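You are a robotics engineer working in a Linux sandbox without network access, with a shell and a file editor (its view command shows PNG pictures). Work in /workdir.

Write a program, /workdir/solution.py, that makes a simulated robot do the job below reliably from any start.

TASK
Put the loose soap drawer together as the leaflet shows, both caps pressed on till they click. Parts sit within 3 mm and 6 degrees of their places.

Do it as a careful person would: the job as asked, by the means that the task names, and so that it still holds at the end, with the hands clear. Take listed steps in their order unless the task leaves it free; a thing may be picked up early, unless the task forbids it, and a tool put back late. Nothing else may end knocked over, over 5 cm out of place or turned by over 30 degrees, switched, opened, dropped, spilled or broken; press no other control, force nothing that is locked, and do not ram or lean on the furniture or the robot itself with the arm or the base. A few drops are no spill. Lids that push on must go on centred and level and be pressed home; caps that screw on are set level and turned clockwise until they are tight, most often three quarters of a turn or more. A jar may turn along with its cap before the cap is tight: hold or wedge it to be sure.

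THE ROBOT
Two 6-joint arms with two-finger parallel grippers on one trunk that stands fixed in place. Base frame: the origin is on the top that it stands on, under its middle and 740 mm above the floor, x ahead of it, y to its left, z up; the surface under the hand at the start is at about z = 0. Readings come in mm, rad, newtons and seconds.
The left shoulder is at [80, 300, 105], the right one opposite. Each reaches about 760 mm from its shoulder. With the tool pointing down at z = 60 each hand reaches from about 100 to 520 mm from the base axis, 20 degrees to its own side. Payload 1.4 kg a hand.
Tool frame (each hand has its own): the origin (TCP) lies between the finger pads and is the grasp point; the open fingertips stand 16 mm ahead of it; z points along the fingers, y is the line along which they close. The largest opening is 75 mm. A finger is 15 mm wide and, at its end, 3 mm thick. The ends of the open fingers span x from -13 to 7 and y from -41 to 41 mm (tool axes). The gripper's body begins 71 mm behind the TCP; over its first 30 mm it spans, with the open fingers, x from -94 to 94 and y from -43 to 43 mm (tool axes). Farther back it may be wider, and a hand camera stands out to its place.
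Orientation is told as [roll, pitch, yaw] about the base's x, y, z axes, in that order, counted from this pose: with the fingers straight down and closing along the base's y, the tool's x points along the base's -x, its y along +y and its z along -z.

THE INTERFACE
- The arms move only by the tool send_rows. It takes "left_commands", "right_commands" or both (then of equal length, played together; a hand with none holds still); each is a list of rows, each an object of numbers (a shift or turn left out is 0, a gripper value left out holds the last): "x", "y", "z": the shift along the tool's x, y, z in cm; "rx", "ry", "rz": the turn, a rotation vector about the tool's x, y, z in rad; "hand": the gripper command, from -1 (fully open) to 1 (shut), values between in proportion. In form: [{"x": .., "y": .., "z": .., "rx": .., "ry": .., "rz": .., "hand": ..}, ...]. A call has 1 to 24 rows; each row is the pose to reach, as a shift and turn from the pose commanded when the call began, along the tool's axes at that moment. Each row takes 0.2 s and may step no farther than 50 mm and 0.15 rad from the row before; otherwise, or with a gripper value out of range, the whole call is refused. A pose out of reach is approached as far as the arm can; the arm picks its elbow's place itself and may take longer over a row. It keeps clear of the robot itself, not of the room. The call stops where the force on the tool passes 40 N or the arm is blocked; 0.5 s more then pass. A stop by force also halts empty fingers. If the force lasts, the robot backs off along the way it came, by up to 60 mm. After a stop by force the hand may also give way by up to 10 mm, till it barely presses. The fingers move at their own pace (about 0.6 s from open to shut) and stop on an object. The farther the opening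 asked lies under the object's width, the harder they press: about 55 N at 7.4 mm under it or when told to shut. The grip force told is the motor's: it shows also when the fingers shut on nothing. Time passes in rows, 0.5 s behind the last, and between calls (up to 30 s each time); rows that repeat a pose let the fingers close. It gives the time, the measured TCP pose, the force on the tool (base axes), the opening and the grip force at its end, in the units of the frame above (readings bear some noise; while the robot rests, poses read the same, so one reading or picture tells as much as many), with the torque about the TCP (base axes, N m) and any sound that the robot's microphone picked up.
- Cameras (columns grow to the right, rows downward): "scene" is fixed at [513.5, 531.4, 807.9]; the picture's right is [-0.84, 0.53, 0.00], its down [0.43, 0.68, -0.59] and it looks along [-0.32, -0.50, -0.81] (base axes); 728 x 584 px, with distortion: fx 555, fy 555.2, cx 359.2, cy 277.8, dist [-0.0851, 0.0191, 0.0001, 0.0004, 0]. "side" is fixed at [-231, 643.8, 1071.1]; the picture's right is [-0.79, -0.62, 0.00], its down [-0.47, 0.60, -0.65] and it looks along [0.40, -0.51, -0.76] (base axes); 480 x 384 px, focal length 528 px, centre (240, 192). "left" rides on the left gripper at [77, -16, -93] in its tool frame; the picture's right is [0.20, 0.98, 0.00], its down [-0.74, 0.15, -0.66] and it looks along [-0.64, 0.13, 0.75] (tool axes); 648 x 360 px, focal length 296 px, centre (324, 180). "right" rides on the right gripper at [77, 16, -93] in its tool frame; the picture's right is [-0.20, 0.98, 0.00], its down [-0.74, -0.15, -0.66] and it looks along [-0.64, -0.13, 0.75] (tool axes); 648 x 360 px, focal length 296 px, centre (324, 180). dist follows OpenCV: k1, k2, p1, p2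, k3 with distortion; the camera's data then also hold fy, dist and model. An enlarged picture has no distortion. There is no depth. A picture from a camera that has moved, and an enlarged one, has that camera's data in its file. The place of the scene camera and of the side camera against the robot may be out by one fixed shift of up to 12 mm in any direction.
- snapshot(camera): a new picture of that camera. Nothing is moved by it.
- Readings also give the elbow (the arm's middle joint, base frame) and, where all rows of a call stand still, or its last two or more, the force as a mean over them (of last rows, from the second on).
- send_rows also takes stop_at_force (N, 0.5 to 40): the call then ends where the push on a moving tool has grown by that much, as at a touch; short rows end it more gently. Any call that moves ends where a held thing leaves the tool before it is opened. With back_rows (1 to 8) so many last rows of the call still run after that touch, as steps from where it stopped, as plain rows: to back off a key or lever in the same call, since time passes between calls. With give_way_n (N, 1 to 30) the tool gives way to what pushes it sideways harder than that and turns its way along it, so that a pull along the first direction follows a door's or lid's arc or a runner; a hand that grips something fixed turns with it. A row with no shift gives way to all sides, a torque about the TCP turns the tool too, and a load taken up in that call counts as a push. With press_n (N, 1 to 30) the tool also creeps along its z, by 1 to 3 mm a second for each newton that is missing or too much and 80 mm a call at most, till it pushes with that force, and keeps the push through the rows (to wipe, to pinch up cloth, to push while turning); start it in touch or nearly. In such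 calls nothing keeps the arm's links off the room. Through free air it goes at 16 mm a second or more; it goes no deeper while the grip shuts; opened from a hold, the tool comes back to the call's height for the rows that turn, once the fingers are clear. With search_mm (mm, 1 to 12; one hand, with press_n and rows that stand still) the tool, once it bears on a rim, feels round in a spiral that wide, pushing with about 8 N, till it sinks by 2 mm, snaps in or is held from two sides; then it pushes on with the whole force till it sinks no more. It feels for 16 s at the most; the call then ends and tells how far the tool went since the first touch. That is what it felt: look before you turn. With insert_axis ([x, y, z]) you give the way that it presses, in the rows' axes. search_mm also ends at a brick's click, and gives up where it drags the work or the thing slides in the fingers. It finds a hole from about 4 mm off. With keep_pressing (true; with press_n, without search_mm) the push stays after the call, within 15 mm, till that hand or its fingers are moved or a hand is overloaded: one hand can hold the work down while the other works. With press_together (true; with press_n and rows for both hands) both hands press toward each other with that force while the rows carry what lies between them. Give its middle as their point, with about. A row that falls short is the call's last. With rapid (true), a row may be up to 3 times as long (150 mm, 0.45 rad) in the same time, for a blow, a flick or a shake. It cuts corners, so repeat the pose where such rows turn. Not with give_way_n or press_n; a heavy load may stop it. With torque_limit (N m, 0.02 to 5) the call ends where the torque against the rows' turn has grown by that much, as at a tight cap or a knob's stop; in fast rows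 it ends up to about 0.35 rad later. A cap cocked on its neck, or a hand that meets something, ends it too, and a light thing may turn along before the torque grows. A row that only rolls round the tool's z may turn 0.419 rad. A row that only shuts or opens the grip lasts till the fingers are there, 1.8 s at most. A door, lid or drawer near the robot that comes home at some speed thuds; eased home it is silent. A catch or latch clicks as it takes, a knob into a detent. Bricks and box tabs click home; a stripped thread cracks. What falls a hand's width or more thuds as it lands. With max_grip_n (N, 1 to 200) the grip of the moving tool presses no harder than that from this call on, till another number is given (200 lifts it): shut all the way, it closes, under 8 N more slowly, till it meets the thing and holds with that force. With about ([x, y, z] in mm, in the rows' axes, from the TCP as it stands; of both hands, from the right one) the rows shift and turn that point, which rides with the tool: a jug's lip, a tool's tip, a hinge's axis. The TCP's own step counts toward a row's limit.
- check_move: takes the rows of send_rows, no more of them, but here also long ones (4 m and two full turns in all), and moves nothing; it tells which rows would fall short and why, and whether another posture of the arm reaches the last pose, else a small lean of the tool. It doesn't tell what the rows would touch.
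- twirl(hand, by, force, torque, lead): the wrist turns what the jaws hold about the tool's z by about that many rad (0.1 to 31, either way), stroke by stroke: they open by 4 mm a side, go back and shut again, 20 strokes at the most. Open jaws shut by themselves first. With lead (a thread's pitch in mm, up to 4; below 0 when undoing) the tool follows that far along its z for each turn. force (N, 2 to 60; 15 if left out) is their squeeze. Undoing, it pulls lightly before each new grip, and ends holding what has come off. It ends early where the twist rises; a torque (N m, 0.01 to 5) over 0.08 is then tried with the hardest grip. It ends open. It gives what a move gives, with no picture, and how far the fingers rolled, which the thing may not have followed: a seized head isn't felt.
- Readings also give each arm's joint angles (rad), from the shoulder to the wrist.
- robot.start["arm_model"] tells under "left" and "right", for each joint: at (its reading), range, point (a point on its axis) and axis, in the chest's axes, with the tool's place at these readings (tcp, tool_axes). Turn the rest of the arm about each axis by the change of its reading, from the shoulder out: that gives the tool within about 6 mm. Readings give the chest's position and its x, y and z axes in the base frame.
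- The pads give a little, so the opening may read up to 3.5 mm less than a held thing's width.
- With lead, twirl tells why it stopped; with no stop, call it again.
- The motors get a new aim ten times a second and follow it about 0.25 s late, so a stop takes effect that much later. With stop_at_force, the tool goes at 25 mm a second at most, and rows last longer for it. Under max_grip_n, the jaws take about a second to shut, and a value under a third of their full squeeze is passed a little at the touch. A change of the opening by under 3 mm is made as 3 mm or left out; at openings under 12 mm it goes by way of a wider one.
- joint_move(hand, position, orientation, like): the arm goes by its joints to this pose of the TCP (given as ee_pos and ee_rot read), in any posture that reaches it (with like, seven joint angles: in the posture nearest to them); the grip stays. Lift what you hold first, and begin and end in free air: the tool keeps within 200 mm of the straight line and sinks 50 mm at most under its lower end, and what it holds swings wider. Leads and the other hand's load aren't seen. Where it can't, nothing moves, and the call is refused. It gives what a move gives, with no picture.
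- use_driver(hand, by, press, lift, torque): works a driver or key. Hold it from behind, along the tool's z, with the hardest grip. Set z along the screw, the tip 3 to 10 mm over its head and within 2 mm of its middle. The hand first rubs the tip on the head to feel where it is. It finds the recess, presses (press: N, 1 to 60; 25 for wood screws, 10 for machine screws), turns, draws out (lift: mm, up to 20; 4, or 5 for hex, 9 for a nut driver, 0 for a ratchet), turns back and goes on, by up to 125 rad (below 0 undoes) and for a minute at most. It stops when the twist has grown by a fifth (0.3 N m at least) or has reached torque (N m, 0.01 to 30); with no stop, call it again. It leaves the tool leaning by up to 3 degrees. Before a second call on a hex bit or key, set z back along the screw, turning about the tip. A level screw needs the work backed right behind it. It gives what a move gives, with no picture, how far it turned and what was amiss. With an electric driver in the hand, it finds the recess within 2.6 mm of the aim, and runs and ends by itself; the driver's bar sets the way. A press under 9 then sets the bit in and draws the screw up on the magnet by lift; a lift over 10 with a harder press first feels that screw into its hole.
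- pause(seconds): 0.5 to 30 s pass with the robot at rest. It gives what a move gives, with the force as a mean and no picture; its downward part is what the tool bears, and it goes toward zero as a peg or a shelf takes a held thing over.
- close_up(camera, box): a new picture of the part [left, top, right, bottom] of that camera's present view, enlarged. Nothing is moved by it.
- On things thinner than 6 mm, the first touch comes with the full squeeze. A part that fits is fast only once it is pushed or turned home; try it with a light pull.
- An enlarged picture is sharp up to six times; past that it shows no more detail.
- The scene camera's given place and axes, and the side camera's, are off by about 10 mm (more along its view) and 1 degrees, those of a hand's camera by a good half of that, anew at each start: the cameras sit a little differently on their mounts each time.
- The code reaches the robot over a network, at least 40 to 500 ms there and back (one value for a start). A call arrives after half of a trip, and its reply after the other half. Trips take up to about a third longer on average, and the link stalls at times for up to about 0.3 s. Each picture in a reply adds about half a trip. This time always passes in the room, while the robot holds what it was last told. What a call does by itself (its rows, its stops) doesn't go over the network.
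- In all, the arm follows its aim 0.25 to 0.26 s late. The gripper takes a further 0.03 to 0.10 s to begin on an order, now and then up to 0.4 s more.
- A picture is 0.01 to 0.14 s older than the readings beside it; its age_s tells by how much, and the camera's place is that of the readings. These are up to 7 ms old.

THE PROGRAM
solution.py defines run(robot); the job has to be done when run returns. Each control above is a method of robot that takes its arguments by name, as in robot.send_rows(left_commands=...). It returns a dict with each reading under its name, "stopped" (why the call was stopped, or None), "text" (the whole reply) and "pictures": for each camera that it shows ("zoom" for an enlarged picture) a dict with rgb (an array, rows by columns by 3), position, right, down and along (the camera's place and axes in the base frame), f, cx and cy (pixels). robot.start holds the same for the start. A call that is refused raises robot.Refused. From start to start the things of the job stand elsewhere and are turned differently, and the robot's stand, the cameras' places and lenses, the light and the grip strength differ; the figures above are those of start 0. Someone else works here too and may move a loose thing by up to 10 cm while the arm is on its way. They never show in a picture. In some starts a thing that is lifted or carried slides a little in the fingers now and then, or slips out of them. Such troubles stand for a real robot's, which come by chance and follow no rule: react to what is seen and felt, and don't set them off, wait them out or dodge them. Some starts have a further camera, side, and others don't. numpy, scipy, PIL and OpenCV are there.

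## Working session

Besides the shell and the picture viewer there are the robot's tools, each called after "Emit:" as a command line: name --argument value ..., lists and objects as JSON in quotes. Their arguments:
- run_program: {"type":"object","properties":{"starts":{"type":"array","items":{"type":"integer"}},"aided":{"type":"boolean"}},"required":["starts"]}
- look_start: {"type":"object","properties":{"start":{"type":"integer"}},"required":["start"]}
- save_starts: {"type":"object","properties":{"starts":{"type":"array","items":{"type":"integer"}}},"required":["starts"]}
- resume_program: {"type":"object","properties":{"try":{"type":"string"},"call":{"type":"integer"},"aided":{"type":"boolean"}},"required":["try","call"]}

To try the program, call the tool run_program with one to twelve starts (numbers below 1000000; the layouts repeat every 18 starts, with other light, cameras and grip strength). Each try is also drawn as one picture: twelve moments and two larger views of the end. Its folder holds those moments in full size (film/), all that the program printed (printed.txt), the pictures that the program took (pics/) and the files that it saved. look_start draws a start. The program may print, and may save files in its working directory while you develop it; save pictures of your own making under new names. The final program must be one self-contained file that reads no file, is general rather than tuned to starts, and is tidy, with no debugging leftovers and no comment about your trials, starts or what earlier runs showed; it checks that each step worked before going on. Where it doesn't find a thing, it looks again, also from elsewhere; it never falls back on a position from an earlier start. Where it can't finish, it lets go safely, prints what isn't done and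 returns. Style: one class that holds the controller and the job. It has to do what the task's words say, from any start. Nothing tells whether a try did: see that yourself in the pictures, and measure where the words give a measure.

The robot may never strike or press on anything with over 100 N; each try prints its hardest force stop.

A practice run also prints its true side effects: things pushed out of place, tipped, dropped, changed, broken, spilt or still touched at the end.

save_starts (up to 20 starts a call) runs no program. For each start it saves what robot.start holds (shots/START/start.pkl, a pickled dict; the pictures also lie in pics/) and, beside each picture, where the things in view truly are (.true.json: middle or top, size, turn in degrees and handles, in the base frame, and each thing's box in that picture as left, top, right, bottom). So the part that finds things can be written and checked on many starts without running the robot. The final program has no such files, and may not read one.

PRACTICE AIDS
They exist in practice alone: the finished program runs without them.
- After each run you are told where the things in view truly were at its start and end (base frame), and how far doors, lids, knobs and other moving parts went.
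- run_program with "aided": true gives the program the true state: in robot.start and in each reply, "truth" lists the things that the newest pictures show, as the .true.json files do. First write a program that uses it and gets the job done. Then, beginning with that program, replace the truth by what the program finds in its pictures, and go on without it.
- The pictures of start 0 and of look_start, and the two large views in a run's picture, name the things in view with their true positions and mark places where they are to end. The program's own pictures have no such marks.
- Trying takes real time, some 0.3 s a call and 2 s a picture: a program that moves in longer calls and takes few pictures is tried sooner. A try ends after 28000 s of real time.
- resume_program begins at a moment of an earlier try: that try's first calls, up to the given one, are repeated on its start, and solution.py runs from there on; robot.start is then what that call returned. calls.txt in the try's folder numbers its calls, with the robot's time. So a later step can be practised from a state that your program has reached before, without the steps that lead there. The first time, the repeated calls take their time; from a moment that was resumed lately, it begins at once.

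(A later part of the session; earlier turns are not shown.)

```bash
cd /workdir; grep -v "glide\|TEXT\|glance" runs/017_start3/log.txt | cut -c1-170 | sed -n 1,260p
```

```text
  47.7#21   look_about ['release catch']
  83.2#28 surveyed [('long d', 0.82), ('liquid', 0.66), ('short ', 0.74), ('soften', 0.84), ('siphon', 0.79), ('prewas', 0.63), ('releas', 0.51), ('level ', 0.86), ('fron
  95.3#34   i1 long divider 0.85/349 lead 63
  95.3#34  inspected long divider [ -9.9 145.    0.2][ 0.  -0.1 -0. ] 0.85 63.0
  95.3#34   way long divider left insert 0.7 0.0
  95.3#34  take left long divider [-5.  0. 53.] [ 0.17  0.   -0.98] 4
 101.6#37   m2 le le  0.91/350 moved 0.9 [-10.1 145.    0.9][ 0.1 -0.2  0. ] [0.87, 0.87]
 105.4#39   m3 le  0.89/223 moved 0.6 [-10.2 145.    1.3][ 0.2 -0.3 -0. ] [0.89]
 111.2#42  got 3.0
 113.4#43   way long divider left insert 0.4 0.0
 113.4#43  insert
 125.4#52   m4 ri sc ri sc  0.91/503 moved 1.5 [  0.3 -12.7  69.3][0.1 0.3 0.2] [0.87, 0.91, 0.87, 0.91]
 129.8#57   m5 ri sc ri sc  0.91/514 moved 1.5 [ -0.1 -12.   63.1][0.1 0.2 0.2] [0.87, 0.92, 0.87, 0.92]
 129.8#57   lower
 143.7#62   let_go
 147.7#67   m6 ri sc sc  0.96/357 moved 0.7 [  0.1 -12.6   4.1][-0.3 -0.1  0. ] [0.97, 0.89, 0.89]
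 147.7#67   misfit long divider [0.1 0.5 0.3]
 147.7#67  SITS long divider [  0.1 -12.4   4.2][-0.1 -0.  -0. ]
 159.2#73   i7 liquid gate 0.91/226 lead 24
 159.2#73  inspected liquid gate [-30.1 250.2   0.2][   0.4   -0.  -180. ] 0.91 24.0
 159.2#73   way liquid gate left insert 0.8 0.0
 159.2#73  take left liquid gate [ 0.  2. 53.] [ 0.   -0.17 -0.98] 4
 168.5#77   m8 le le  0.85/215 moved 0.6 [-30.2 249.8   0.3][  -0.4    0.2 -179.9] [0.89, 0.89]
 172.4#79   m9 le  0.84/130 moved 0.3 [-30.  249.7   0.2][  -0.3   -0.1 -179.9] [0.9]
 178.2#82  got 3.0
 180.5#83   way liquid gate left insert 0.5 0.0
 180.5#83  insert
 197.4#93   m10 le ri ri le  0.83/460 moved 1.6 [49.3 33.9 70.5][-0.2 -0.3  0.3] [0.84, 0.89, 0.89, 0.84]
 202.1#98   m11 le ri ri le  0.82/453 moved 0.4 [51.6 29.7 64.8][ 0.   0.  -0.1] [0.83, 0.89, 0.89, 0.83]
 202.1#98   lower
 217.7#104   let_go
 221.8#107   m12 le  0.82/102 moved 1.5 [51.5 30.8  4.4][-0.3 -1.7 -0.1] [0.8]
 231.5#113   i13 liquid gate 0.80/172 lead 18
 231.5#113  inspected liquid gate [50.2 31.3  4. ][-0.2  0.1 -0.5] 0.8 18.0
 231.5#113   misfit liquid gate [0.  0.5 0.5]
 231.5#113  SITS liquid gate [50.2 31.2  4. ][-0.   0.  -0.1]
 245.2#120   i14 short divider 0.90/185 lead 19
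 245.2#120  inspected short divider [ 50.2 250.4   0. ][0.  0.1 0.1] 0.9 19.0
 245.2#120   way short divider left insert 0.7 0.0
 245.2#120  take left short divider [-0. -2. 53.] [ 0.    0.17 -0.98] 4
 255.8#124   m15 le le  0.92/194 moved 0.9 [ 49.8 250.3   0.4][0.5 0.3 0.1] [0.94, 0.94]
 259.7#126   m16 le  0.89/123 moved 0.4 [ 49.8 250.5   0.7][0.7 0.4 0.1] [0.93]
 265.5#129  got 3.0
 267.7#130   way short divider left insert 0.4 0.0
 267.7#130  insert
 286.8#139   m17 ri le sc  0.84/286 moved 0.9 [-21.3 -44.1  69.6][  0.   -0.8 179.9] [0.89, 0.83, 0.85]
 291.0#143   m18 ri le sc  0.87/282 moved 1.2 [-23.8 -41.9  62.9][  0.5  -0.8 179.9] [0.9, 0.82, 0.84]
 291.0#143   lower
 298.3#149    m19 ri le sc  0.85/291 moved 1.3 [-24.2 -41.   62.8][  0.2  -0.4 180. ] [0.88, 0.82, 0.84]
 309.9#153   let_go
 313.9#158   m20 le ri sc  0.84/172 moved 0.7 [-22.4 -42.6   4.3][  -0.2   -0.  -179.7] [0.75, 0.85, 0.81]
 313.9#158   misfit short divider [0.3 0.5 0.3]
 313.9#158  SITS short divider [-22.3 -42.9   4.2][-0.  -0.   0.2]
 325.9#164   i21 softener cup 0.90/582 lead 100
 325.9#164  inspected softener cup [ -40.3 -154.8   -0.3][ 0.2 -0.1  0. ] 0.9 100.0
 325.9#164   way softener cup left insert 1.0 0.0
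 325.9#164  take left softener cup [-19.   2.  54.] [ 0.   -0.17 -0.98] 6.0
 338.0#169   m22 le le  0.90/695 moved 0.8 [ -40.1 -155.     0.3][-0.2 -0.1  0.1] [0.9, 0.9]
 341.7#171   m23 le  0.90/410 moved 0.2 [ -40.2 -154.9    0.1][-0.3 -0.1  0.1] [0.89]
 349.4#175  got 5.3
 351.6#176   way softener cup left insert 0.6 0.0
 351.6#176  insert
 360.9#184   m24 le ri le ri  0.88/1234 moved 1.1 [ 35.6 -45.3  69.7][ 0.3  0.1 -0.3] [0.86, 0.84, 0.86, 0.84]
 365.7#189   m25 le ri le ri  0.90/1219 moved 1.3 [ 36.  -43.5  61.8][-0.   0.3 -0.4] [0.85, 0.88, 0.85, 0.88]
 365.7#189   lower
 377.6#193   let_go
 381.6#198   m26 le sc le  0.83/729 moved 1.6 [ 38.9 -44.7   4. ][ 0.1 -0.   0. ] [0.78, 0.85, 0.78]
 381.6#198   misfit softener cup [0.  1.5 0.1]
 381.6#198  SITS softener cup [ 38.9 -44.7   4. ][ 0. -0.  0.]
 393.4#204   i27 siphon cap 0.80/201 lead 31
 393.4#204  inspected siphon cap [  10.5 -221.1   -0.5][  0.1  -0.4 -49.9] 0.8 31.0
 393.4#204   way siphon cap right insert 1.1 0.0
 393.4#204  take right siphon cap [-0. -3. 41.] [ 0.    0.34 -0.94] 19
 408.6#209   m28 ri ri  0.96/148 moved 1.0 [  10.3 -220.1   -0.5][  0.3  -0.  -49.9] [0.9, 0.9]
 412.8#211   m29 ri  0.98/97 moved 0.3 [  10.4 -220.    -0.7][  0.2   0.1 -49.9] [0.96]
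 418.8#214  got 18.1
 421.1#215   way siphon cap right insert 0.6 0.0
 421.1#215  insert
 430.1#222   m30 ri le si  0.84/171 moved 1.6 [ 64.1 -42.1  69.1][  0.8  -0.7 -44.9] [0.87, 0.88, 0.79]
 435.3#226   m31 ri le si  0.65/162 moved 3.4 [ 60.8 -44.5  39. ][ -1.5   0.7 -44.9] [0.89, 0.81, 0.75]
 435.3#226   lower
 435.3#226   push
 439.5#227   push
 442.9#228   let_go
 447.9#233   m32 ri le si  0.78/217 moved 1.4 [ 64.2 -44.2  17.3][  0.2  -0.3 -45. ] [0.87, 0.85, 0.77]
 447.9#233   misfit siphon cap [1.3 0.5 0.3]
 447.9#233  misfit siphon cap [1.3 0.5 0.3]
 447.9#233  press
 465.0#238   push
 485.1#247   i33 siphon cap 0.45/177 lead 8
 494.9#251   i34 siphon cap 0.45/290 lead 28
 500.6#254   i35 siphon cap 0.48/386 lead 32
 506.8#257   i36 siphon cap 0.48/481 lead 48
 506.8#257   forget siphon cap
 506.8#257  SETBACK the siphon cap is not as it seemed
 506.8#257  get_clear
 520.5#261   look_about ['siphon cap']
 528.7#265   i37 siphon cap 0.48/130 lead 7
 528.7#265   look_about ['siphon cap']
 549.2#272   i38 siphon cap 0.44/176 lead 5
 549.2#272   look_about ['siphon cap']
 580.6#285   i39 siphon cap 0.53/176 lead 18
 588.1#288   i40 siphon cap 0.47/268 lead 22
 598.9#292   i41 siphon cap 0.48/389 lead 40
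 605.8#295   i42 siphon cap 0.50/458 lead 40
 605.8#295   forget siphon cap
 605.8#295  SETBACK the siphon cap is not as it seemed
 605.8#295  get_clear
 616.9#299   look_about ['siphon cap']
 629.8#304   i43 siphon cap 0.46/86 lead 4
 629.8#304   look_about ['siphon cap']
 646.7#309   i44 siphon cap 0.57/142 lead 10
 662.3#316   i45 siphon cap 0.47/167 lead 24
 671.7#320   i46 siphon cap 0.00/0 lead 0
 671.7#320   forget siphon cap
 671.7#320  SETBACK the siphon cap is not as it seemed
 671.7#320  get_clear
 685.3#325   look_about ['siphon cap']
 699.7#330   i47 siphon cap 0.51/127 lead 9
 712.4#336   i48 siphon cap 0.45/181 lead 19
 717.8#339   i49 siphon cap 0.46/279 lead 22
 725.1#342   i50 siphon cap 0.47/370 lead 31
 731.1#345   i51 siphon cap 0.46/468 lead 44
 731.1#345   forget siphon cap
 731.1#345  SETBACK the siphon cap is not as it seemed
 731.1#345  get_clear
 741.3#349   look_about ['siphon cap']
 754.6#354   look_about ['siphon cap']
 772.8#360   i52 siphon cap 0.37/63 lead 9
 772.8#360   look_about ['siphon cap']
 792.8#366   look_about ['siphon cap']
 802.2#370   look_about ['siphon cap']
 819.9#376   look_about ['siphon cap']
 830.2#380   look_about ['siphon cap']
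 847.9#386   look_about ['siphon cap']
 867.6#390  SETBACK not found: siphon cap
 867.6#390  get_clear
 867.6#392   look_about ['siphon cap']
 880.2#397   i53 siphon cap 0.43/84 lead 4
 880.2#397   look_about ['siphon cap']
 898.1#403   i54 siphon cap 0.52/167 lead 12
 911.1#409   i55 siphon cap 0.55/191 lead 19
 917.2#412   i56 siphon cap 0.55/289 lead 30
 924.3#415   i57 siphon cap 0.56/369 lead 53
 924.3#415  inspected siphon cap [ 64.1 -44.9  16.1][-0.4 -0.4 18.1] 0.56 53.0
 924.3#415   misfit siphon cap [0.1 0.1 0.5]
 924.3#415  misfit siphon cap [0.1 0.1 0.5]
 924.3#415  press
 942.1#420   push
 959.5#428   i58 siphon cap 0.48/179 lead 25
 965.3#431   i59 siphon cap 0.47/274 lead 40
 973.6#434   i60 siphon cap 0.45/361 lead 42
 979.8#437   i61 siphon cap 0.45/436 lead 52
 979.8#437   forget siphon cap
 979.8#437  SETBACK the siphon cap is not as it seemed
 979.8#437  get_clear
 988.4#440   look_about ['siphon cap']
 997.3#444   i62 siphon cap 0.50/128 lead 6
 997.3#444   look_about ['siphon cap']
1014.9#450   i63 siphon cap 0.48/161 lead 7
1014.9#450   look_about ['siphon cap']
1034.2#456   look_about ['siphon cap']
1064.8#468   i64 siphon cap 0.50/177 lead 29
1072.4#471   i65 siphon cap 0.51/272 lead 42
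1077.8#474   i66 siphon cap 0.49/371 lead 58
1085.3#477   i67 siphon cap 0.47/467 lead 63
1085.3#477   forget siphon cap
1085.3#477  SETBACK the siphon cap is not as it seemed
1085.3#477  get_clear
1103.0#483   look_about ['siphon cap']
1113.5#487   i68 siphon cap 0.55/60 lead 4
1124.9#493   i69 siphon cap 0.59/138 lead 25
1124.9#493  inspected siphon cap [ 63.9 -44.2  15.8][  0.   -0.8 163.9] 0.59 25.0
1124.9#493   misfit siphon cap [-0.2  0.3  0.5]
1124.9#493  SITS siphon cap [ 63.8 -44.5  16. ][ 0. -0.  0.]
1137.7#499   i70 prewash sieve 0.69/257 lead 69
1137.7#499  inspected prewash sieve [ -62.  -333.3   -1. ][ 20.7   2.5 -10.5] 0.69 69.0
1137.7#499   way prewash sieve right insert 0.8 0.0
1137.7#499  take right prewash sieve [ 0.  2. 53.] [-0.   -0.17 -0.98] 12.0
1149.7#503   m71 ri ri  0.88/212 moved 0.8 [ -61.6 -332.9   -1.1][ 20.4   1.8 -10.2] [0.92, 0.92]
1153.5#505   m72 ri  0.91/132 moved 0.2 [ -61.5 -333.    -1.1][ 20.3   1.8 -10.1] [0.94]
1159.1#508  got 11.0
1161.5#509   way prewash sieve right insert 0.5 0.0
1161.5#509  insert
1181.3#518   m73 ri le si  0.83/444 moved 1.3 [-55.7 -43.1  69.2][ -0.5   0.8 179.9] [0.85, 0.85, 0.75]
1185.8#522   m74 ri le si  0.83/430 moved 0.8 [-58.2 -43.6  63.7][  0.3   0.5 179.9] [0.86, 0.84, 0.73]
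1185.8#522   lower
1205.5#531   let_go
1209.5#536   m75 ri sc si  0.78/206 moved 1.4 [-57.1 -42.6   4. ][   0.    -0.3 -179.7] [0.85, 0.8, 0.75]
1209.5#536   misfit prewash sieve [-0.   1.3  0.4]
1209.5#536  SITS prewash sieve [-57.1 -42.6   4. ][-0.   0.   0.3]
1222.3#542   i76 release catch 0.77/150 lead 16
1222.3#542  inspected release catch [ -91.3 -262.9   -0.4][ -0.1  -0.8 -68.5] 0.77 16.0
1222.3#542   way release catch left insert 2.5 0.0
1222.3#542  take left release catch [-5.  1. 24.] [ 0.48 -0.13 -0.87] 18
1234.4#547   m77 le le  0.86/148 moved 0.9 [ -90.9 -263.5   -0.2][ -1.5  -1.9 -68.5] [0.94, 0.94]
1238.5#549   m78 le  0.81/92 moved 0.6 [ -90.8 -264.    -0.3][ -2.5  -2.9 -68.5] [0.92]
1258.8#561  got 16.9
1261.2#562   way release catch left insert 1.0 0.0
1261.2#562  insert
1271.3#569   m79 le ri sc  0.85/141 moved 0.9 [73.5 29.6 86.8][ 0.8  0.5 15. ] [0.87, 0.95, 0.79]
1276.6#573   m80 le ri sc  0.82/137 moved 1.0 [73.6 31.7 55.3][ 0.7  0.4 15. ] [0.8, 0.91, 0.83]
1276.6#573   lower
1284.3#576   push
1286.6#577   let_go
1291.7#582   m81 ri le sc  0.79/219 moved 0.7 [75.5 32.2 37.9][ 1.8 -2.1 15. ] [0.88, 0.83, 0.79]
1291.7#582   misfit release catch [-0.1  0.3  2.7]
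1291.7#582  SITS release catch [75.2 31.9 38. ][ 0. -0.  0.]
1303.2#586   travel left the left arm fell short [-0.63 -0.3   2.35  1.31 -0.13 -0.83] [-0.75 -0.26  2.32  1.34  0.06  0.09] ["left hand out of reach, approached as far a
1303.2#586  SETBACK the left arm fell short
1303.2#586  get_clear
1311.6#591   travel left the left arm fell short [-0.74 -0.29  2.34  1.39 -0.14 -1.5 ] [-0.7  -0.32  2.34  1.32  0.05  0.1 ] ["left joints allow a turn about the tool's z
1311.6#591  SETBACK the left arm fell short
1311.6#591  get_clear
1320.1#596   travel left the left arm fell short [-0.65 -0.22  2.31  1.42 -0.16 -1.64] [-0.62 -0.39  2.36  1.3   0.05  0.12] ["left joints allow a turn about the tool's z
1320.1#596  SETBACK the left arm fell short
1320.1#596  get_clear
1328.9#600   travel left the left arm fell short [-0.45 -0.28  2.33  1.33 -0.19 -0.81] [-0.47 -0.29  2.34  1.31 -0.04  0.06] ["left hand out of reach, approached as far a
1328.9#600  SETBACK the left arm fell short
1328.9#600  get_clear
1337.0#606   i82 level float 0.96/191 lead inf
1337.0#606  inspected level float [-198.1  199.   -11.6][   0.1   -0.  -154. ] 0.96 inf
1337.0#606   way level float left insert 2.4 0.0
1337.0#606  take left level float [-2. -2. 26.] [ 0.24  0.24 -0.94] 24.0
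1343.7#608   travel left the left arm fell short [-0.17 -0.76  2.49  1.43 -0.35 -1.74] [-0.57 -0.33  2.33  1.42  0.02  0.12] ["left joints allow a turn about the tool's z
1343.7#608  SETBACK the left arm fell short
1343.7#608  get_clear
1343.7#608   way level float left insert 1.6 0.0
1343.7#608  take left level float [ 0.  0. 23.] [ 0.  0. -1.] 24.0
1346.9#609   travel left the left arm fell short [-0.24 -0.64  2.47  1.27  0.    0.69] [-0.39 -0.5   2.4   1.32  0.02  0.44] ["left hand out of reach, approached as far a
1346.9#609  SETBACK the left arm fell short
1346.9#609  get_clear
1346.9#609   way level float left insert 1.6 0.0
1346.9#609  take left level float [ 0.  0. 19.] [-0. -0. -1.] 24.0
1348.8#610   travel left the left arm fell short [-0.24 -0.63  2.48  1.25  0.    0.69] [-0.39 -0.5   2.4   1.32  0.02  0.44] ["left hand out of reach, approached as far a
1348.8#610  SETBACK the left arm fell short
1348.8#610  get_clear
1348.8#610   way level float left insert 2.4 0.0
1348.8#610  take left level float [-2. -2. 26.] [ 0.24  0.24 -0.94] 24.0
1350.4#611   travel left the left arm fell short [-0.17 -0.76  2.49  1.43 -0.35 -1.74] [-0.39 -0.5   2.4   1.32  0.02  0.44] ["left hand out of reach, approached as far a
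1350.4#611  SETBACK the left arm fell short
1350.4#611  get_clear
1350.4#611   way level float left insert 2.8 0.0
1350.4#611  take left level float [-1.  1. 29.] [ 0.12 -0.12 -0.98] 24.0
1353.9#614   m83 le le  0.91/109 moved 1.0 [-198.2  198.2  -12. ][   0.4   -0.5 -154. ] [0.86, 0.86]
1356.5#615  SETBACK the left hand has met something on its way to the level float
1356.5#615  get_clear
1362.6#619   travel left the left arm fell short [-0.36 -0.72  2.49  1.37 -0.31 -1.48] [-0.53 -0.38  2.35  1.3  -0.01  0.09] ["left hand out of reach, approached as far a
1362.6#619  SETBACK the left arm fell short
1362.6#619  get_clear
1369.1#623   travel left the left arm fell short [-0.3  -0.41  2.39  1.4  -0.29 -1.69] [-0.32 -0.25  2.35  1.27 -0.08  0.05] ["left hand out of reach, approached as far a
1369.1#623  SETBACK the left arm fell short
1369.1#623  get_clear
```

View /workdir/runs/017_start3/m36.jpg

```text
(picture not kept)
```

```bash
cd /workdir; cat src/c_vision.py src/e_search.py
```

```text
# ---------------------------------------------------------------- pictures

HUES = {"purple": (0.58, 0.39, 0.80), "blue": (0.20, 0.42, 0.75), "pink": (0.80, 0.47, 0.58),
        "teal": (0.18, 0.58, 0.58), "red": (0.78, 0.16, 0.16), "green": (0.30, 0.58, 0.27),
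        "wood": (0.78, 0.60, 0.42)}
CHROMA = np.array([[1.0, -0.5, -0.5], [0.0, 0.866, -0.866]], np.float32)


def likeness(rgb, colour):
    """From 0 to 1: how well pixels match a colour."""
    red, green, blue = rgb[..., 0], rgb[..., 1], rgb[..., 2]
    bright = np.maximum(np.maximum(red, green), blue)
    if colour == "black":
        return np.clip(1.4 - bright / 100, 0, 1)
    u, v = (red - (green + blue) / 2) / (bright + 12), 0.866 * (green - blue) / (bright + 12)
    if colour == "grey":
        return 1 - likeness(rgb, "wood")
    if colour == "white":
        return np.clip(bright / 200, 0, 1.2) * np.clip(1.5 - 3.5 * np.hypot(u, v), 0, 1)
    hue = CHROMA @ HUES[colour] / max(HUES[colour])
    strength = float(np.linalg.norm(hue))
    cos, sin = (hue / strength).tolist()
    match = (u * cos + v * sin - 1.6 * np.abs(v * cos - u * sin)) / strength
    return np.clip(2.2 * match - (0.75 if colour == "blue" else 0.4), 0, 1)


def body(name, form, frame, doubt=None):
    """A shape or camera at a pose. With a doubt (a covariance), a fit may move it.
    Its benefit is what an edge counts for although the colours do not match."""
    return Record(name=name, form=form, pose=frame, doubt=doubt, benefit=0.03)


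def unspun(doubt, item, frame):
    """The doubt about a part's pose, without the spin of a round one about its own axis."""
    keep = np.eye(6)
    keep[3:, 3:] -= 0.999 * np.outer(frame[:3, 2], frame[:3, 2]) * item.round
    return keep @ doubt @ keep


def camera_pose(picture):
    axes = np.c_[picture["right"], picture["down"], picture["along"]]
    u, _, v = np.linalg.svd(axes)
    return pose(picture["position"], u @ v)


def view(picture, gains, camera, arms=(), riders=()):
    """A picture, with the bodies of the arms as they stood; riders are given in the camera's frame."""
    rgb = cv2.GaussianBlur(np.asarray(picture["rgb"], np.float32), (0, 0), 0.7) * gains
    return Record(rgb=rgb, camera=camera, f=picture["f"], size=np.array(rgb.shape[1::-1]),
                  centre=np.array([picture["cx"], picture["cy"]]) - 0.5, arms=list(arms), riders=list(riders))


def blockers(seen):
    return seen.arms + [body(rider.name, rider.form, seen.camera.pose @ rider.pose) for rider in seen.riders]


def project(seen, points):
    local = (points - seen.camera.pose[:3, 3]) @ seen.camera.pose[:3, :3]
    depth = np.maximum(local[..., 2], 1.0)
    return local[..., :2] / depth[..., None] * seen.f + seen.centre, depth


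def pixel_rays(seen, pixels):
    return np.c_[(pixels - seen.centre) / seen.f, np.ones(len(pixels))] @ seen.camera.pose[:3, :3].T


def in_frame(seen, pixels, rim=3):
    return ((pixels >= rim) & (pixels <= seen.size - 1 - rim)).all(-1)


def cast(bodies, origin, rays, shrink=0.0):
    """Depth and index of the first body on each ray."""
    depth, which = np.full(len(rays), np.inf), np.full(len(rays), -1)
    ways = unit(rays)
    for index, thing in enumerate(bodies):
        axes = thing.pose[:3, :3]
        middle = axes @ thing.form.middle + thing.pose[:3, 3] - origin
        reach = middle @ middle - thing.form.radius ** 2
        near = np.flatnonzero(ways @ middle > (np.sqrt(reach) if reach > 0 else -np.inf))
        if len(near):
            hit = ray_depths(thing.form.solids, (origin - thing.pose[:3, 3]) @ axes, rays[near] @ axes, shrink)
            closer = hit < depth[near]
            depth[near[closer]], which[near[closer]] = hit[closer], index
    return depth, which


def outline(seen, thing, scene, pitch=9.0, most=450):
    """Samples of the thing's edges that the view shows, with their places and normals in the picture."""
    form, axes, eye = thing.form, thing.pose[:3, :3], seen.camera.pose[:3, 3]
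    pixel, depth = project(seen, apply(thing.pose, form.edges[:, :3]))
    index = np.flatnonzero((depth > 25) & in_frame(seen, pixel, -60))
    share = 1.5 * seen.f / depth[index] / pitch
    share *= np.clip(60 / (form.radius * seen.f / depth[index]), 1, 3)
    share *= min(1.0, 2 * most / max(np.minimum(share, 1).sum(), 1))
    index = index[form.lot[index] < share]
    if len(index) < 3:
        return Record(index=index)
    point, tangent, side1, side2 = np.split(form.edges[index, :12], 4, axis=1)
    bevel = form.edges[index, 12:]
    sight = unit((eye - thing.pose[:3, 3]) @ axes - point)
    facing1, facing2 = (side1 * sight).sum(1), (side2 * sight).sum(1)
    flank, both = ~side1.any(1), side1 + side2
    out = unit(np.cross(tangent, sight))
    out *= np.where((out * both).sum(1, keepdims=True) < 0, -1, 1)
    rim = flank | ((facing1 * facing2 < 0) & ~form.hollow[index])
    point = point + bevel * (np.where(rim[:, None], out, unit(both)) - both)
    out[flank] *= np.sign(bevel[flank])
    world = apply(thing.pose, point)
    pixel, depth = project(seen, world)
    along = project(seen, world + 0.1 * tangent @ axes.T)[0] - pixel
    normal = unit(along)[:, ::-1] * [1, -1]
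    normal *= np.sign(((project(seen, world + 0.1 * out @ axes.T)[0] - pixel) * normal).sum(1, keepdims=True) + 1e-12)
    keep = (rim | (np.minimum(facing1, facing2) > np.where(form.mark[index], 0.2, 0.06))) & in_frame(seen, pixel)
    keep &= np.linalg.norm(along, axis=1) > 0.02 * seen.f / depth
    keep, scene = np.flatnonzero(keep), scene + blockers(seen)
    keep = keep[cast(scene, eye, pixel_rays(seen, pixel[keep]), 0.12)[0] > depth[keep] - 1.0]
    beyond = cast(scene, eye, pixel_rays(seen, pixel[keep] + 3 * normal[keep]))[1]
    alike = np.array([other.form.colour == form.colour for other in scene] + [False])
    return Record(seen=seen, thing=thing, index=index[keep], point=point[keep], pixel=pixel[keep],
                  normal=normal[keep], depth=depth[keep], rim=rim[keep], free=rim[keep] & ~alike[beyond],
                  soft=np.where(rim[keep], 0.0, 0.4 * np.abs(bevel[keep, 0])))


def profiles(line, reach):
    """Edge strength across each sample, from -reach to reach pixels."""
    steps = np.arange(-reach - 3, reach + 4, dtype=np.float32)
    across = (line.pixel[:, None] + steps[:, None] * line.normal[:, None]).astype(np.float32)
    tangent = (line.normal[:, None, ::-1] * [1, -1]).astype(np.float32)
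    rgb = sum(cv2.remap(line.seen.rgb, across + k * tangent, None, cv2.INTER_LINEAR, borderMode=cv2.BORDER_REPLICATE)
              for k in (-2.0, 0.0, 2.0)) / 3
    change = np.linalg.norm(rgb[:, 4:-2] - rgb[:, 2:-4], axis=2)
    strength = change ** 2 / (change ** 2 + 9.0 ** 2)
    like = likeness(rgb, line.thing.form.colour)
    inside, outside = like[:, :-6], like[:, 6:]
    if line.thing.form.colour in HUES:
        gate = np.where(line.free[:, None], np.clip(2 * (inside - outside), line.thing.benefit, 1),
                        np.clip(np.minimum(inside, outside), line.thing.benefit, 0.6))
    else:
        gate = np.where(line.free[:, None], np.clip(0.45 + 3.5 * (inside - outside), 0.15, 1), 0.6)
    return change, strength * gate


def find_peaks(line, reach, count=4):
    """Adds the likeliest edge crossings of each sample to the outline."""
    change, score = profiles(line, reach)
    before, here, after = change[:, :-2], change[:, 1:-1], change[:, 2:]
    score = score[:, 1:-1] * ((here > before) & (here >= after))
    steps = np.arange(1 - reach, reach)
    best = np.argsort(-score * np.exp(-0.7 * (steps / reach) ** 2), axis=1)[:, :count]
    exact = steps + np.clip((before - after) / np.minimum(2 * (before + after - 2 * here), -1e-6), -0.5, 0.5)
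    line.offsets = np.take_along_axis(exact, best, 1)
    line.weights = np.take_along_axis(score, best, 1)


def sensitivity(line):
    """The samples' offsets along their normals, and how these change with a step of thing and camera."""
    seen = line.seen
    world = apply(line.thing.pose, line.point)
    pixel, depth = project(seen, world)
    lean = ((pixel - seen.centre) * line.normal).sum(1)
    rate = np.c_[line.normal * seen.f, -lean] / depth[:, None] @ seen.camera.pose[:3, :3].T
    rates = [(mover, sign * np.c_[rate, np.cross(world - mover.pose[:3, 3], rate)])
             for mover, sign in ((line.thing, 1), (seen.camera, -1)) if mover.doubt is not None]
    return ((pixel - line.pixel) * line.normal).sum(1), rates


def match(line, offset, blur):
    """Each sample's distance to its edge in the picture, and how sure that match is."""
    miss = line.offsets - offset[:, None]
    weight = line.weights * np.exp(-0.5 * (miss / blur[:, None]) ** 2)
    total = weight.sum(1)
    return (weight * miss).sum(1) / (total + 1e-9), total / (total + 0.2)


def noise(line):
    return np.hypot(0.6, (0.12 + line.soft) * line.seen.f / line.depth)


def fit(views, things, scene, rounds=3):
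    """Moves the doubtful things and cameras until the things' edges lie on those in the views.

    Each mover gets its remaining covariance as .left, each thing and camera its share of matched
    samples as .score and their number as .count."""
    movers = list({id(m): m for m in [v.camera for v in views] + things if m.doubt is not None}.values())
    slots = {id(m): slice(6 * i, 6 * i + 6) for i, m in enumerate(movers)}
    priors = [(m.pose.copy(), np.linalg.inv(m.doubt)) for m in movers]
    for mover in movers:
        mover.left = mover.doubt
    lines = []
    for lap in range(rounds if movers else 0):
        lines = [outline(seen, thing, scene) for seen in views for thing in things
                 if thing.doubt is not None or seen.camera.doubt is not None]
        lines = [line for line in lines if len(line.index) > 2]
        for line in lines:
            line.floor = noise(line)
            line.blur = np.sqrt(sum(((rate @ (4 * m.left * (lap > 0) + m.doubt * 0.08 ** lap)) * rate).sum(1)
                                    for m, rate in sensitivity(line)[1]))
            find_peaks(line, int(np.clip(2.2 * np.percentile(line.blur, 80) + 3, 4, 60)))
        for sweep in range(7):
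            normal, pull = np.zeros((6 * len(movers),) * 2), np.zeros(6 * len(movers))
            for mover, (start, firm) in zip(movers, priors):
                normal[slots[id(mover)], slots[id(mover)]] = firm
                pull[slots[id(mover)]] = firm @ step_to(mover.pose, start)
            for line in lines:
                offset, rates = sensitivity(line)
                blur = np.hypot(1.5 * line.floor, line.blur * 0.72 ** sweep)
                miss, sure = match(line, offset, blur)
                weight = 0.25 * sure / (line.floor ** 2 + 0.1 * blur ** 2)
                for mover, rate in rates:
                    pull[slots[id(mover)]] += rate.T @ (weight * miss)
                    for other, other_rate in rates:
                        normal[slots[id(mover)], slots[id(other)]] += rate.T @ (weight[:, None] * other_rate)
            covariance = np.linalg.inv(normal)
            step = covariance @ pull
            for mover in movers:
                mover.pose = nudged(mover.pose, step[slots[id(mover)]])
                mover.left = covariance[slots[id(mover)], slots[id(mover)]]
    for item in things + [seen.camera for seen in views]:
        found = [agreement(line) for line in lines if line.thing is item or line.seen.camera is item]
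        item.count = sum(len(f) for f in found)
        item.score = sum(f.sum() for f in found) / max(item.count, 1)
    return lines


def agreement(line):
    return match(line, sensitivity(line)[0], 1.5 * noise(line))[1] * 1.25


def search(views, mover, things, scene):
    """Tries steps of the mover all over its doubt and takes the one that puts most samples on edges."""
    lines = [outline(seen, thing, scene, most=200) for seen in views for thing in things
             if mover is thing or mover is seen.camera]
    lines, root = [line for line in lines if len(line.index) > 2], np.linalg.cholesky(mover.doubt)
    if not lines:
        return
    for line in lines:
        line.rate = next(rate for owner, rate in sensitivity(line)[1] if owner is mover) @ root
        line.span = np.linalg.norm(line.rate, axis=1).mean()
        line.reach = int(min(3 * line.span, 120)) + 3
        line.table = profiles(line, line.reach)[1].astype(np.float32)
    rates = np.vstack([line.rate / line.span for line in lines])
    _, gain, axes = np.linalg.svd(rates / np.sqrt(len(rates)), full_matrices=False)
    steps = CHANCE.normal(size=(7000, 6)) * 1.2
    for width in (0.2, 0.14, 0.1, 0.06, 0.03):
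        total = -0.004 * len(rates) * (steps ** 2).sum(1)
        for line in lines:
            size = 2 * int(width * line.span / 2 + 0.5) + 1
            table = cv2.blur(cv2.dilate(line.table, np.ones((1, size))), (size, 1))
            at = np.clip(steps @ line.rate.T + line.reach + 0.5, 0, 2 * line.reach).astype(int)
            total += table.ravel()[at + np.arange(len(table)) * table.shape[1]].sum(1)
        best = steps[np.argsort(-total)[:40]]
        scatter = CHANCE.normal(size=(40, 40, 6)) * np.minimum(0.4 * width / gain, 0.5) @ axes
        steps = np.vstack([best, (best[:, None] + scatter).reshape(-1, 6)])
    mover.pose = nudged(mover.pose, root @ best[0])
# ---------------------------------------------------------------- finding things by their colour

COARSE = 2
BOARD_TOP = 12.0
WORKPLACE = np.array([[20.0, -540.0, 0.0], [660.0, 540.0, 90.0]])
MISTAKEN = {"red": "pink", "pink": "red", "blue": "purple", "green": "teal"}


def skin(form, count=150):
    """Patches of a shape's bulk: places and outward normals as long as the patches' areas."""
    pitch = np.sqrt(sum(2 * (s.high - s.low) @ np.roll(s.high - s.low, 1) for s in form.bulk) / count)
    rows = []
    for solid in form.bulk:
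        size, middle = solid.high - solid.low, (solid.high + solid.low) / 2
        for axis, side in np.ndindex(3, 2):
            across, out = [other for other in range(3) if other != axis], (2 * side - 1) * np.eye(3)[axis]
            cells = np.maximum((size[across] / pitch).round(), 2).astype(int)
            points = np.tile(middle + out * size / 2, (cells.prod(), 1))
            points[:, across] = solid.low[across] + (np.indices(cells).reshape(2, -1).T + 0.5) / cells * size[across]
            for _ in range(12):
                points -= out * np.maximum(gaps([solid], points), 0)[:, None]
            points = points[gaps([solid], points) < 0.5]
            normals = np.tile(out, (len(points), 1))
            if solid.kind == "rod" and axis < 2:
                normals = unit((points - middle) * [1, 1, 0]) * np.pi / 4
            rows.append(np.c_[points, normals * (size[across] / cells).prod()])
    return np.vstack(rows)


def coarse_rays(seen):
    """A view in coarse pixels: their colours and their rays."""
    width, height = seen.size // COARSE
    rgb = cv2.resize(seen.rgb[:height * COARSE, :width * COARSE], (width, height), interpolation=cv2.INTER_AREA)
    return rgb, pixel_rays(seen, (np.indices((height, width))[::-1].reshape(2, -1).T + 0.5) * COARSE - 0.5)


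def backdrop(seen, scene):
    """For each coarse pixel, the depth and the index of the first body of the scene."""
    shape_ = tuple(seen.size[::-1] // COARSE)
    rays = coarse_rays(seen)[1].reshape(shape_ + (3,))[::2, ::2]
    layers = cast(scene, seen.camera.pose[:3, 3], rays.reshape(-1, 3))
    return [layer.reshape(rays.shape[:2]).repeat(2, 0).repeat(2, 1)[:shape_[0], :shape_[1]] for layer in layers]


def grown(mask, size):
    return cv2.dilate(mask.astype(np.uint8), np.ones((size, size))) > 0


def white_balance(views, scene):
    """Gains for a camera's colours that make the drawer and its board neutral."""
    found = [np.ones((1, 3))]
    for seen in views:
        bodies = scene + blockers(seen)
        neutral = np.array([thing.name in ("drawer", "board") for thing in bodies] + [False])[backdrop(seen, bodies)[1]]
        rgb = coarse_rays(seen)[0][~grown(~neutral, 5)]
        found.append(rgb[(rgb.max(1) < 245) & (rgb.min(1) > 50)])
    rgb = np.vstack(found)
    return (1 / np.median(rgb / rgb.mean(1, keepdims=True), axis=0)).astype(np.float32)


def evidence(seen, colour, known):
    """A coarse map of a view: how far it sees, and how much each spot speaks for a new thing of a colour."""
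    rgb, rays = coarse_rays(seen)
    scene = known + blockers(seen)
    depth, which = backdrop(seen, scene)
    behind = np.array([thing.form.colour for thing in scene] + ["white"])[which]
    if colour == "white":
        board = behind == "grey"
        bright = rgb.mean(-1)
        level = np.percentile(bright[board], 75) if board.sum() > 400 else 0.8 * np.median(bright)
        value = np.clip(3.0 * (bright / level - 1.08), 0, 1) * np.clip(2.0 - 6 * np.ptp(rgb, axis=-1) / (bright + 10), 0, 1)
    else:
        value = likeness(rgb, colour)
    printed = np.array([thing.name == "leaflet" for thing in scene] + [False])[which]
    mixed = grown((behind == colour) | (behind == MISTAKEN.get(colour, "")) | printed, 5) & bool(known)
    value = np.where(mixed, np.minimum(value - 0.4, -0.02), value - 0.4)
    depth = cv2.erode(np.minimum(depth, 1e5).astype(np.float32), np.ones((3, 3)))
    return Record(seen=seen, rays=rays, value=value.astype(np.float32), depth=depth + 10)


def read_off(chart, points):
    """The map's values at points, and how large it shows them."""
    eye = chart.seen.camera.pose.astype(np.float32)
    x, y, depth = np.moveaxis((points - eye[:3, 3]) @ eye[:3, :3], -1, 0)
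    scale = np.float32(chart.seen.f / COARSE) / np.maximum(depth, 30)
    (left, top), (height, width) = ((chart.seen.centre + 0.5) / COARSE).tolist(), chart.value.shape
    column, row = (x * scale + left).astype(np.int32), (y * scale + top).astype(np.int32)
    shown = (column > 0) & (column < width) & (row > 0) & (row < height) & (depth > 30)
    at = (row * width + column) * shown
    size = (shown & (depth < chart.depth.ravel()[at])) * (300 / np.maximum(depth, 30)) ** 2
    return chart.value.ravel()[at] * size, size


def cover(charts, patches, frames):
    """For each pose: the area of the patches that the views show, weighted by the evidence, and unweighted."""
    points, back = apply(frames, patches[:, :3]).astype(np.float32), inverse(frames)
    gain, area = np.zeros(frames.shape[:-2]), np.zeros(frames.shape[:-2])
    for chart in charts:
        sight = unit(apply(back, chart.seen.camera.pose[None, :3, 3])[..., 0, :] - patches[:, :3].mean(0))
        facing = np.maximum(sight @ patches[:, 3:].T, 0)
        value, size = read_off(chart, points)
        gain, area = gain + (facing * value).sum(-1), area + (facing * size).sum(-1)
    return gain, area


def evolve(seeds, judge, middle, scatter, laps=14):
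    """For each seed, the best pose found by varying it, with turns about a point of its own."""
    frames = (seeds @ pose(middle))[:, None].repeat(3, 1)
    scores, rows = judge(frames @ pose(-middle)), np.arange(len(seeds))[:, None]
    for lap in range(laps):
        steps = CHANCE.normal(size=(len(seeds), 36, 6)) * np.asarray(scatter)[..., None, :] * 0.84 ** lap
        young = nudged(frames.repeat(12, 1), steps * (CHANCE.random(steps.shape) < 0.6))
        frames, scores = np.concatenate([frames, young], 1), np.c_[scores, judge(young @ pose(-middle))]
        best = np.argsort(-scores, axis=1)[:, :3]
        frames, scores = frames[rows, best], scores[rows, best]
    order = np.argsort(-scores[:, 0])
    return frames[order, 0] @ pose(-middle), scores[order, 0]


def upright(places, yaws):
    return pose(places, turn(np.multiply.outer(yaws, EZ)))


def stand(judge, form, frames):
    """The best pose of an upright thing, sought from the given ones."""
    seeds = frames[np.argsort(-judge(frames))[:6]]
    return evolve(seeds, judge, form.middle, [20, 20, 0, 0, 0, 0.06])[0][0]


def locate_board(views):
    """The drawer's pose, by the grey board on the wooden top."""
    charts, form = [evidence(seen, "grey", []) for seen in views], SHAPES["board"]
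    top = skin(form, 200)
    top = top[top[:, 5] > 0]
    ring = np.array([(x, y, -BOARD_TOP) for x in np.linspace(-170, 150, 6) for y in (-360, 360)]
                    + [(-175, y, -BOARD_TOP) for y in np.linspace(-330, 330, 12)])
    ring = np.c_[ring, np.tile(top[0, 3:], (len(ring), 1))]
    frames = upright(CHANCE.uniform([200, -250, BOARD_TOP], [520, 250, BOARD_TOP], (1500, 3)), CHANCE.uniform(-0.6, 0.6, 1500))
    return stand(lambda at: cover(charts, top, at)[0] - cover(charts, ring, at)[0], form, frames)


def locate_leaflet(views, known, drawer):
    """The leaflet stands behind the board."""
    charts, form = [evidence(seen, "white", known) for seen in views], SHAPES["leaflet"]
    for chart in charts:
        chart.value = likeness(coarse_rays(chart.seen)[0], "white") - np.float32(0.55)
    places = CHANCE.uniform([215, -250, -BOARD_TOP], [380, 250, -BOARD_TOP], (500, 3))
    patches = skin(form, 300)
    frames = drawer @ upright(places, CHANCE.uniform(-0.15, 0.15, 500))
    doubt = spread([10, 12, 0.5], [0.2, 0.2, 3])
    leaflet = body("leaflet", form, stand(lambda at: cover(charts, patches, at)[0], form, frames), doubt)
    search(frozen(views), leaflet, [leaflet], known + [leaflet])
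    leaflet.doubt = doubt / 9
    fit(frozen(views), [leaflet], known + [leaflet])
    return body("leaflet", form, leaflet.pose)


def distinct(frames, form, most, apart, angle):
    """Indices of the first poses whose bulk differs from that of all before them."""
    size = (form.high - form.low) ** 2
    middles, masses = apply(frames, form.middle[None])[:, 0], frames[:, :3, :3] * size @ np.swapaxes(frames[:, :3, :3], 1, 2)
    marks = np.c_[middles / apart, masses.reshape(-1, 9) / (np.ptp(size) * angle), frames[:, 2, 2] ** 2 / 0.7]
    kept, free = [], np.ones(len(frames), bool)
    while free.any() and len(kept) < most:
        kept.append(int(free.argmax()))
        free &= np.linalg.norm(marks - marks[kept[-1]], axis=1) > 1
    return kept


def locate(views, form, known):
    """Distinct poses of a loose part that cover most of its colour in the views, the best first."""
    charts = [evidence(seen, form.colour, known) for seen in views]
    spots = [np.zeros((0, 3))]
    for chart in charts:
        rays, eye = chart.rays[chart.value.ravel() > 0.1], chart.seen.camera.pose[:3, 3]
        rays = CHANCE.permutation(rays[rays[:, 2] < -0.05])[:500, None]
        heights = CHANCE.uniform(*WORKPLACE[:, 2], (len(rays), 12, 1))
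        spots.append((eye + rays * (heights - eye[2]) / rays[..., 2:]).reshape(-1, 3))
    spots = np.vstack(spots)
    spots = spots[((spots >= WORKPLACE[0]) & (spots <= WORKPLACE[1])).all(1)].astype(np.float32)
    votes = sum(np.sign(value) * np.minimum(np.abs(value), 0.5) for value, _ in (read_off(chart, spots) for chart in charts))
    spots, votes = spots[votes > 0.05], votes[votes > 0.05].astype(float) ** 2
    if len(spots) < 3:
        return np.zeros((0, 4, 4))
    count = 2000
    faces = turn(np.pi / 2 * np.array([0 * EX, 0 * EX, 0 * EX, EX, -EX, EY, -EY, 2 * EX]))
    lean = turn(CHANCE.normal(size=(count, 3)) * (CHANCE.random((count, 1)) < 0.15) * 0.6)
    frames = upright(spots[CHANCE.choice(len(spots), count, p=votes / votes.sum())], CHANCE.uniform(-np.pi, np.pi, count))
    frames = frames @ pose(rotation=lean @ CHANCE.choice(faces, count)) @ pose(-form.middle)
    patches = skin(form)
    area = np.linalg.norm(patches[:, 3:], axis=1).sum()

    def foot(at):
        return apply(at, patches[:, :3])[..., 2].min(-1)

    def judge(at):
        low = foot(at)
        return cover(charts, patches, at)[0] - 0.004 * area * (np.maximum(low - 20, 0) + np.maximum(-low, 0))

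    frames = shifted(frames, EZ * (np.clip(foot(frames), 0, 60) - foot(frames))[:, None])
    frames = frames[np.argsort(-judge(frames))]
    seeds = frames[distinct(frames, form, 10, form.radius + 10, 0.9)]
    scatter = np.r_[[2 + form.radius / 8] * 3, [0.22] * 3]
    frames = evolve(seeds, judge, form.middle, scatter * [1, 1, 1, 0, 0, 1], 8)[0]
    frames, scores = evolve(frames[:7], judge, form.middle, 0.7 * scatter)
    frames = frames[(scores > 0.25 * scores[0]) & (scores > 0.04 * cover(charts, patches, frames)[1]) & (scores > 0.005 * area)]
    return frames[distinct(frames, form, 5, 5, 0.2)]


def contradicted(views, thing, known):
    """Whether the views show much of the place of a thing without its colour."""
    patches = skin(thing.form)
    gain, area = cover([evidence(seen, thing.form.colour, known) for seen in views], patches, thing.pose[None])
    return area[0] > 0.15 * np.linalg.norm(patches[:, 3:], axis=1).sum() and gain[0] < -0.22 * area[0]


def frozen(views):
    """The views with cameras that a fit leaves alone."""
    return [Record(**{**vars(seen), "camera": body("", None, seen.camera.pose)}) for seen in views]


def merit(lines, thing):
    """How much the samples of a thing's outline speak for its pose."""
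    return sum((agreement(line) - 0.45).sum() for line in lines if line.thing is thing)


def levelled(form, frame):
    """The nearest pose with a face level, and by how much it is turned."""
    axis = frame[:3, :3] @ np.round(frame[2, :3] / np.abs(frame[2, :3]).max() * 0.5001)
    lean = unit(np.cross(axis, EZ)) * np.arccos(min(unit(axis)[2], 1))
    return nudged(frame @ pose(form.middle), np.r_[0, 0, 0, lean]) @ pose(-form.middle), np.linalg.norm(lean)


def identify(item, views, known, frames):
    """The part at the best of the poses, or of their lookalikes, with its edges fitted to the views.

    Its .lead tells by how much it beats the other lookalikes."""
    def fitted(frame, doubt):
        thing = body(item.name, item.form, frame, unspun(doubt, item, frame))
        thing.merit = merit(fit(frozen(views), [thing], known + [thing]), thing)
        thing.merit += 3 * max(thing.pose[2, 2], 0) ** 8 + 3 * np.exp(-(levelled(item.form, thing.pose)[1] / 0.1) ** 2)
        return thing

    def ranked(things):
        return sorted(things, key=lambda thing: -thing.merit)

    found = ranked(fitted(frame, spread(3, 6)) for frame in frames)
    found = ranked(found[:1] + [fitted(levelled(item.form, thing.pose)[0], spread(3, [1, 1, 5])) for thing in found[:2]])
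    best, *rest = ranked(fitted(found[0].pose @ flip, spread(1.5, 3)) for flip in item.lookalikes)
    best.lead, best.doubt = best.merit - rest[0].merit if rest else np.inf, None
    return best
```

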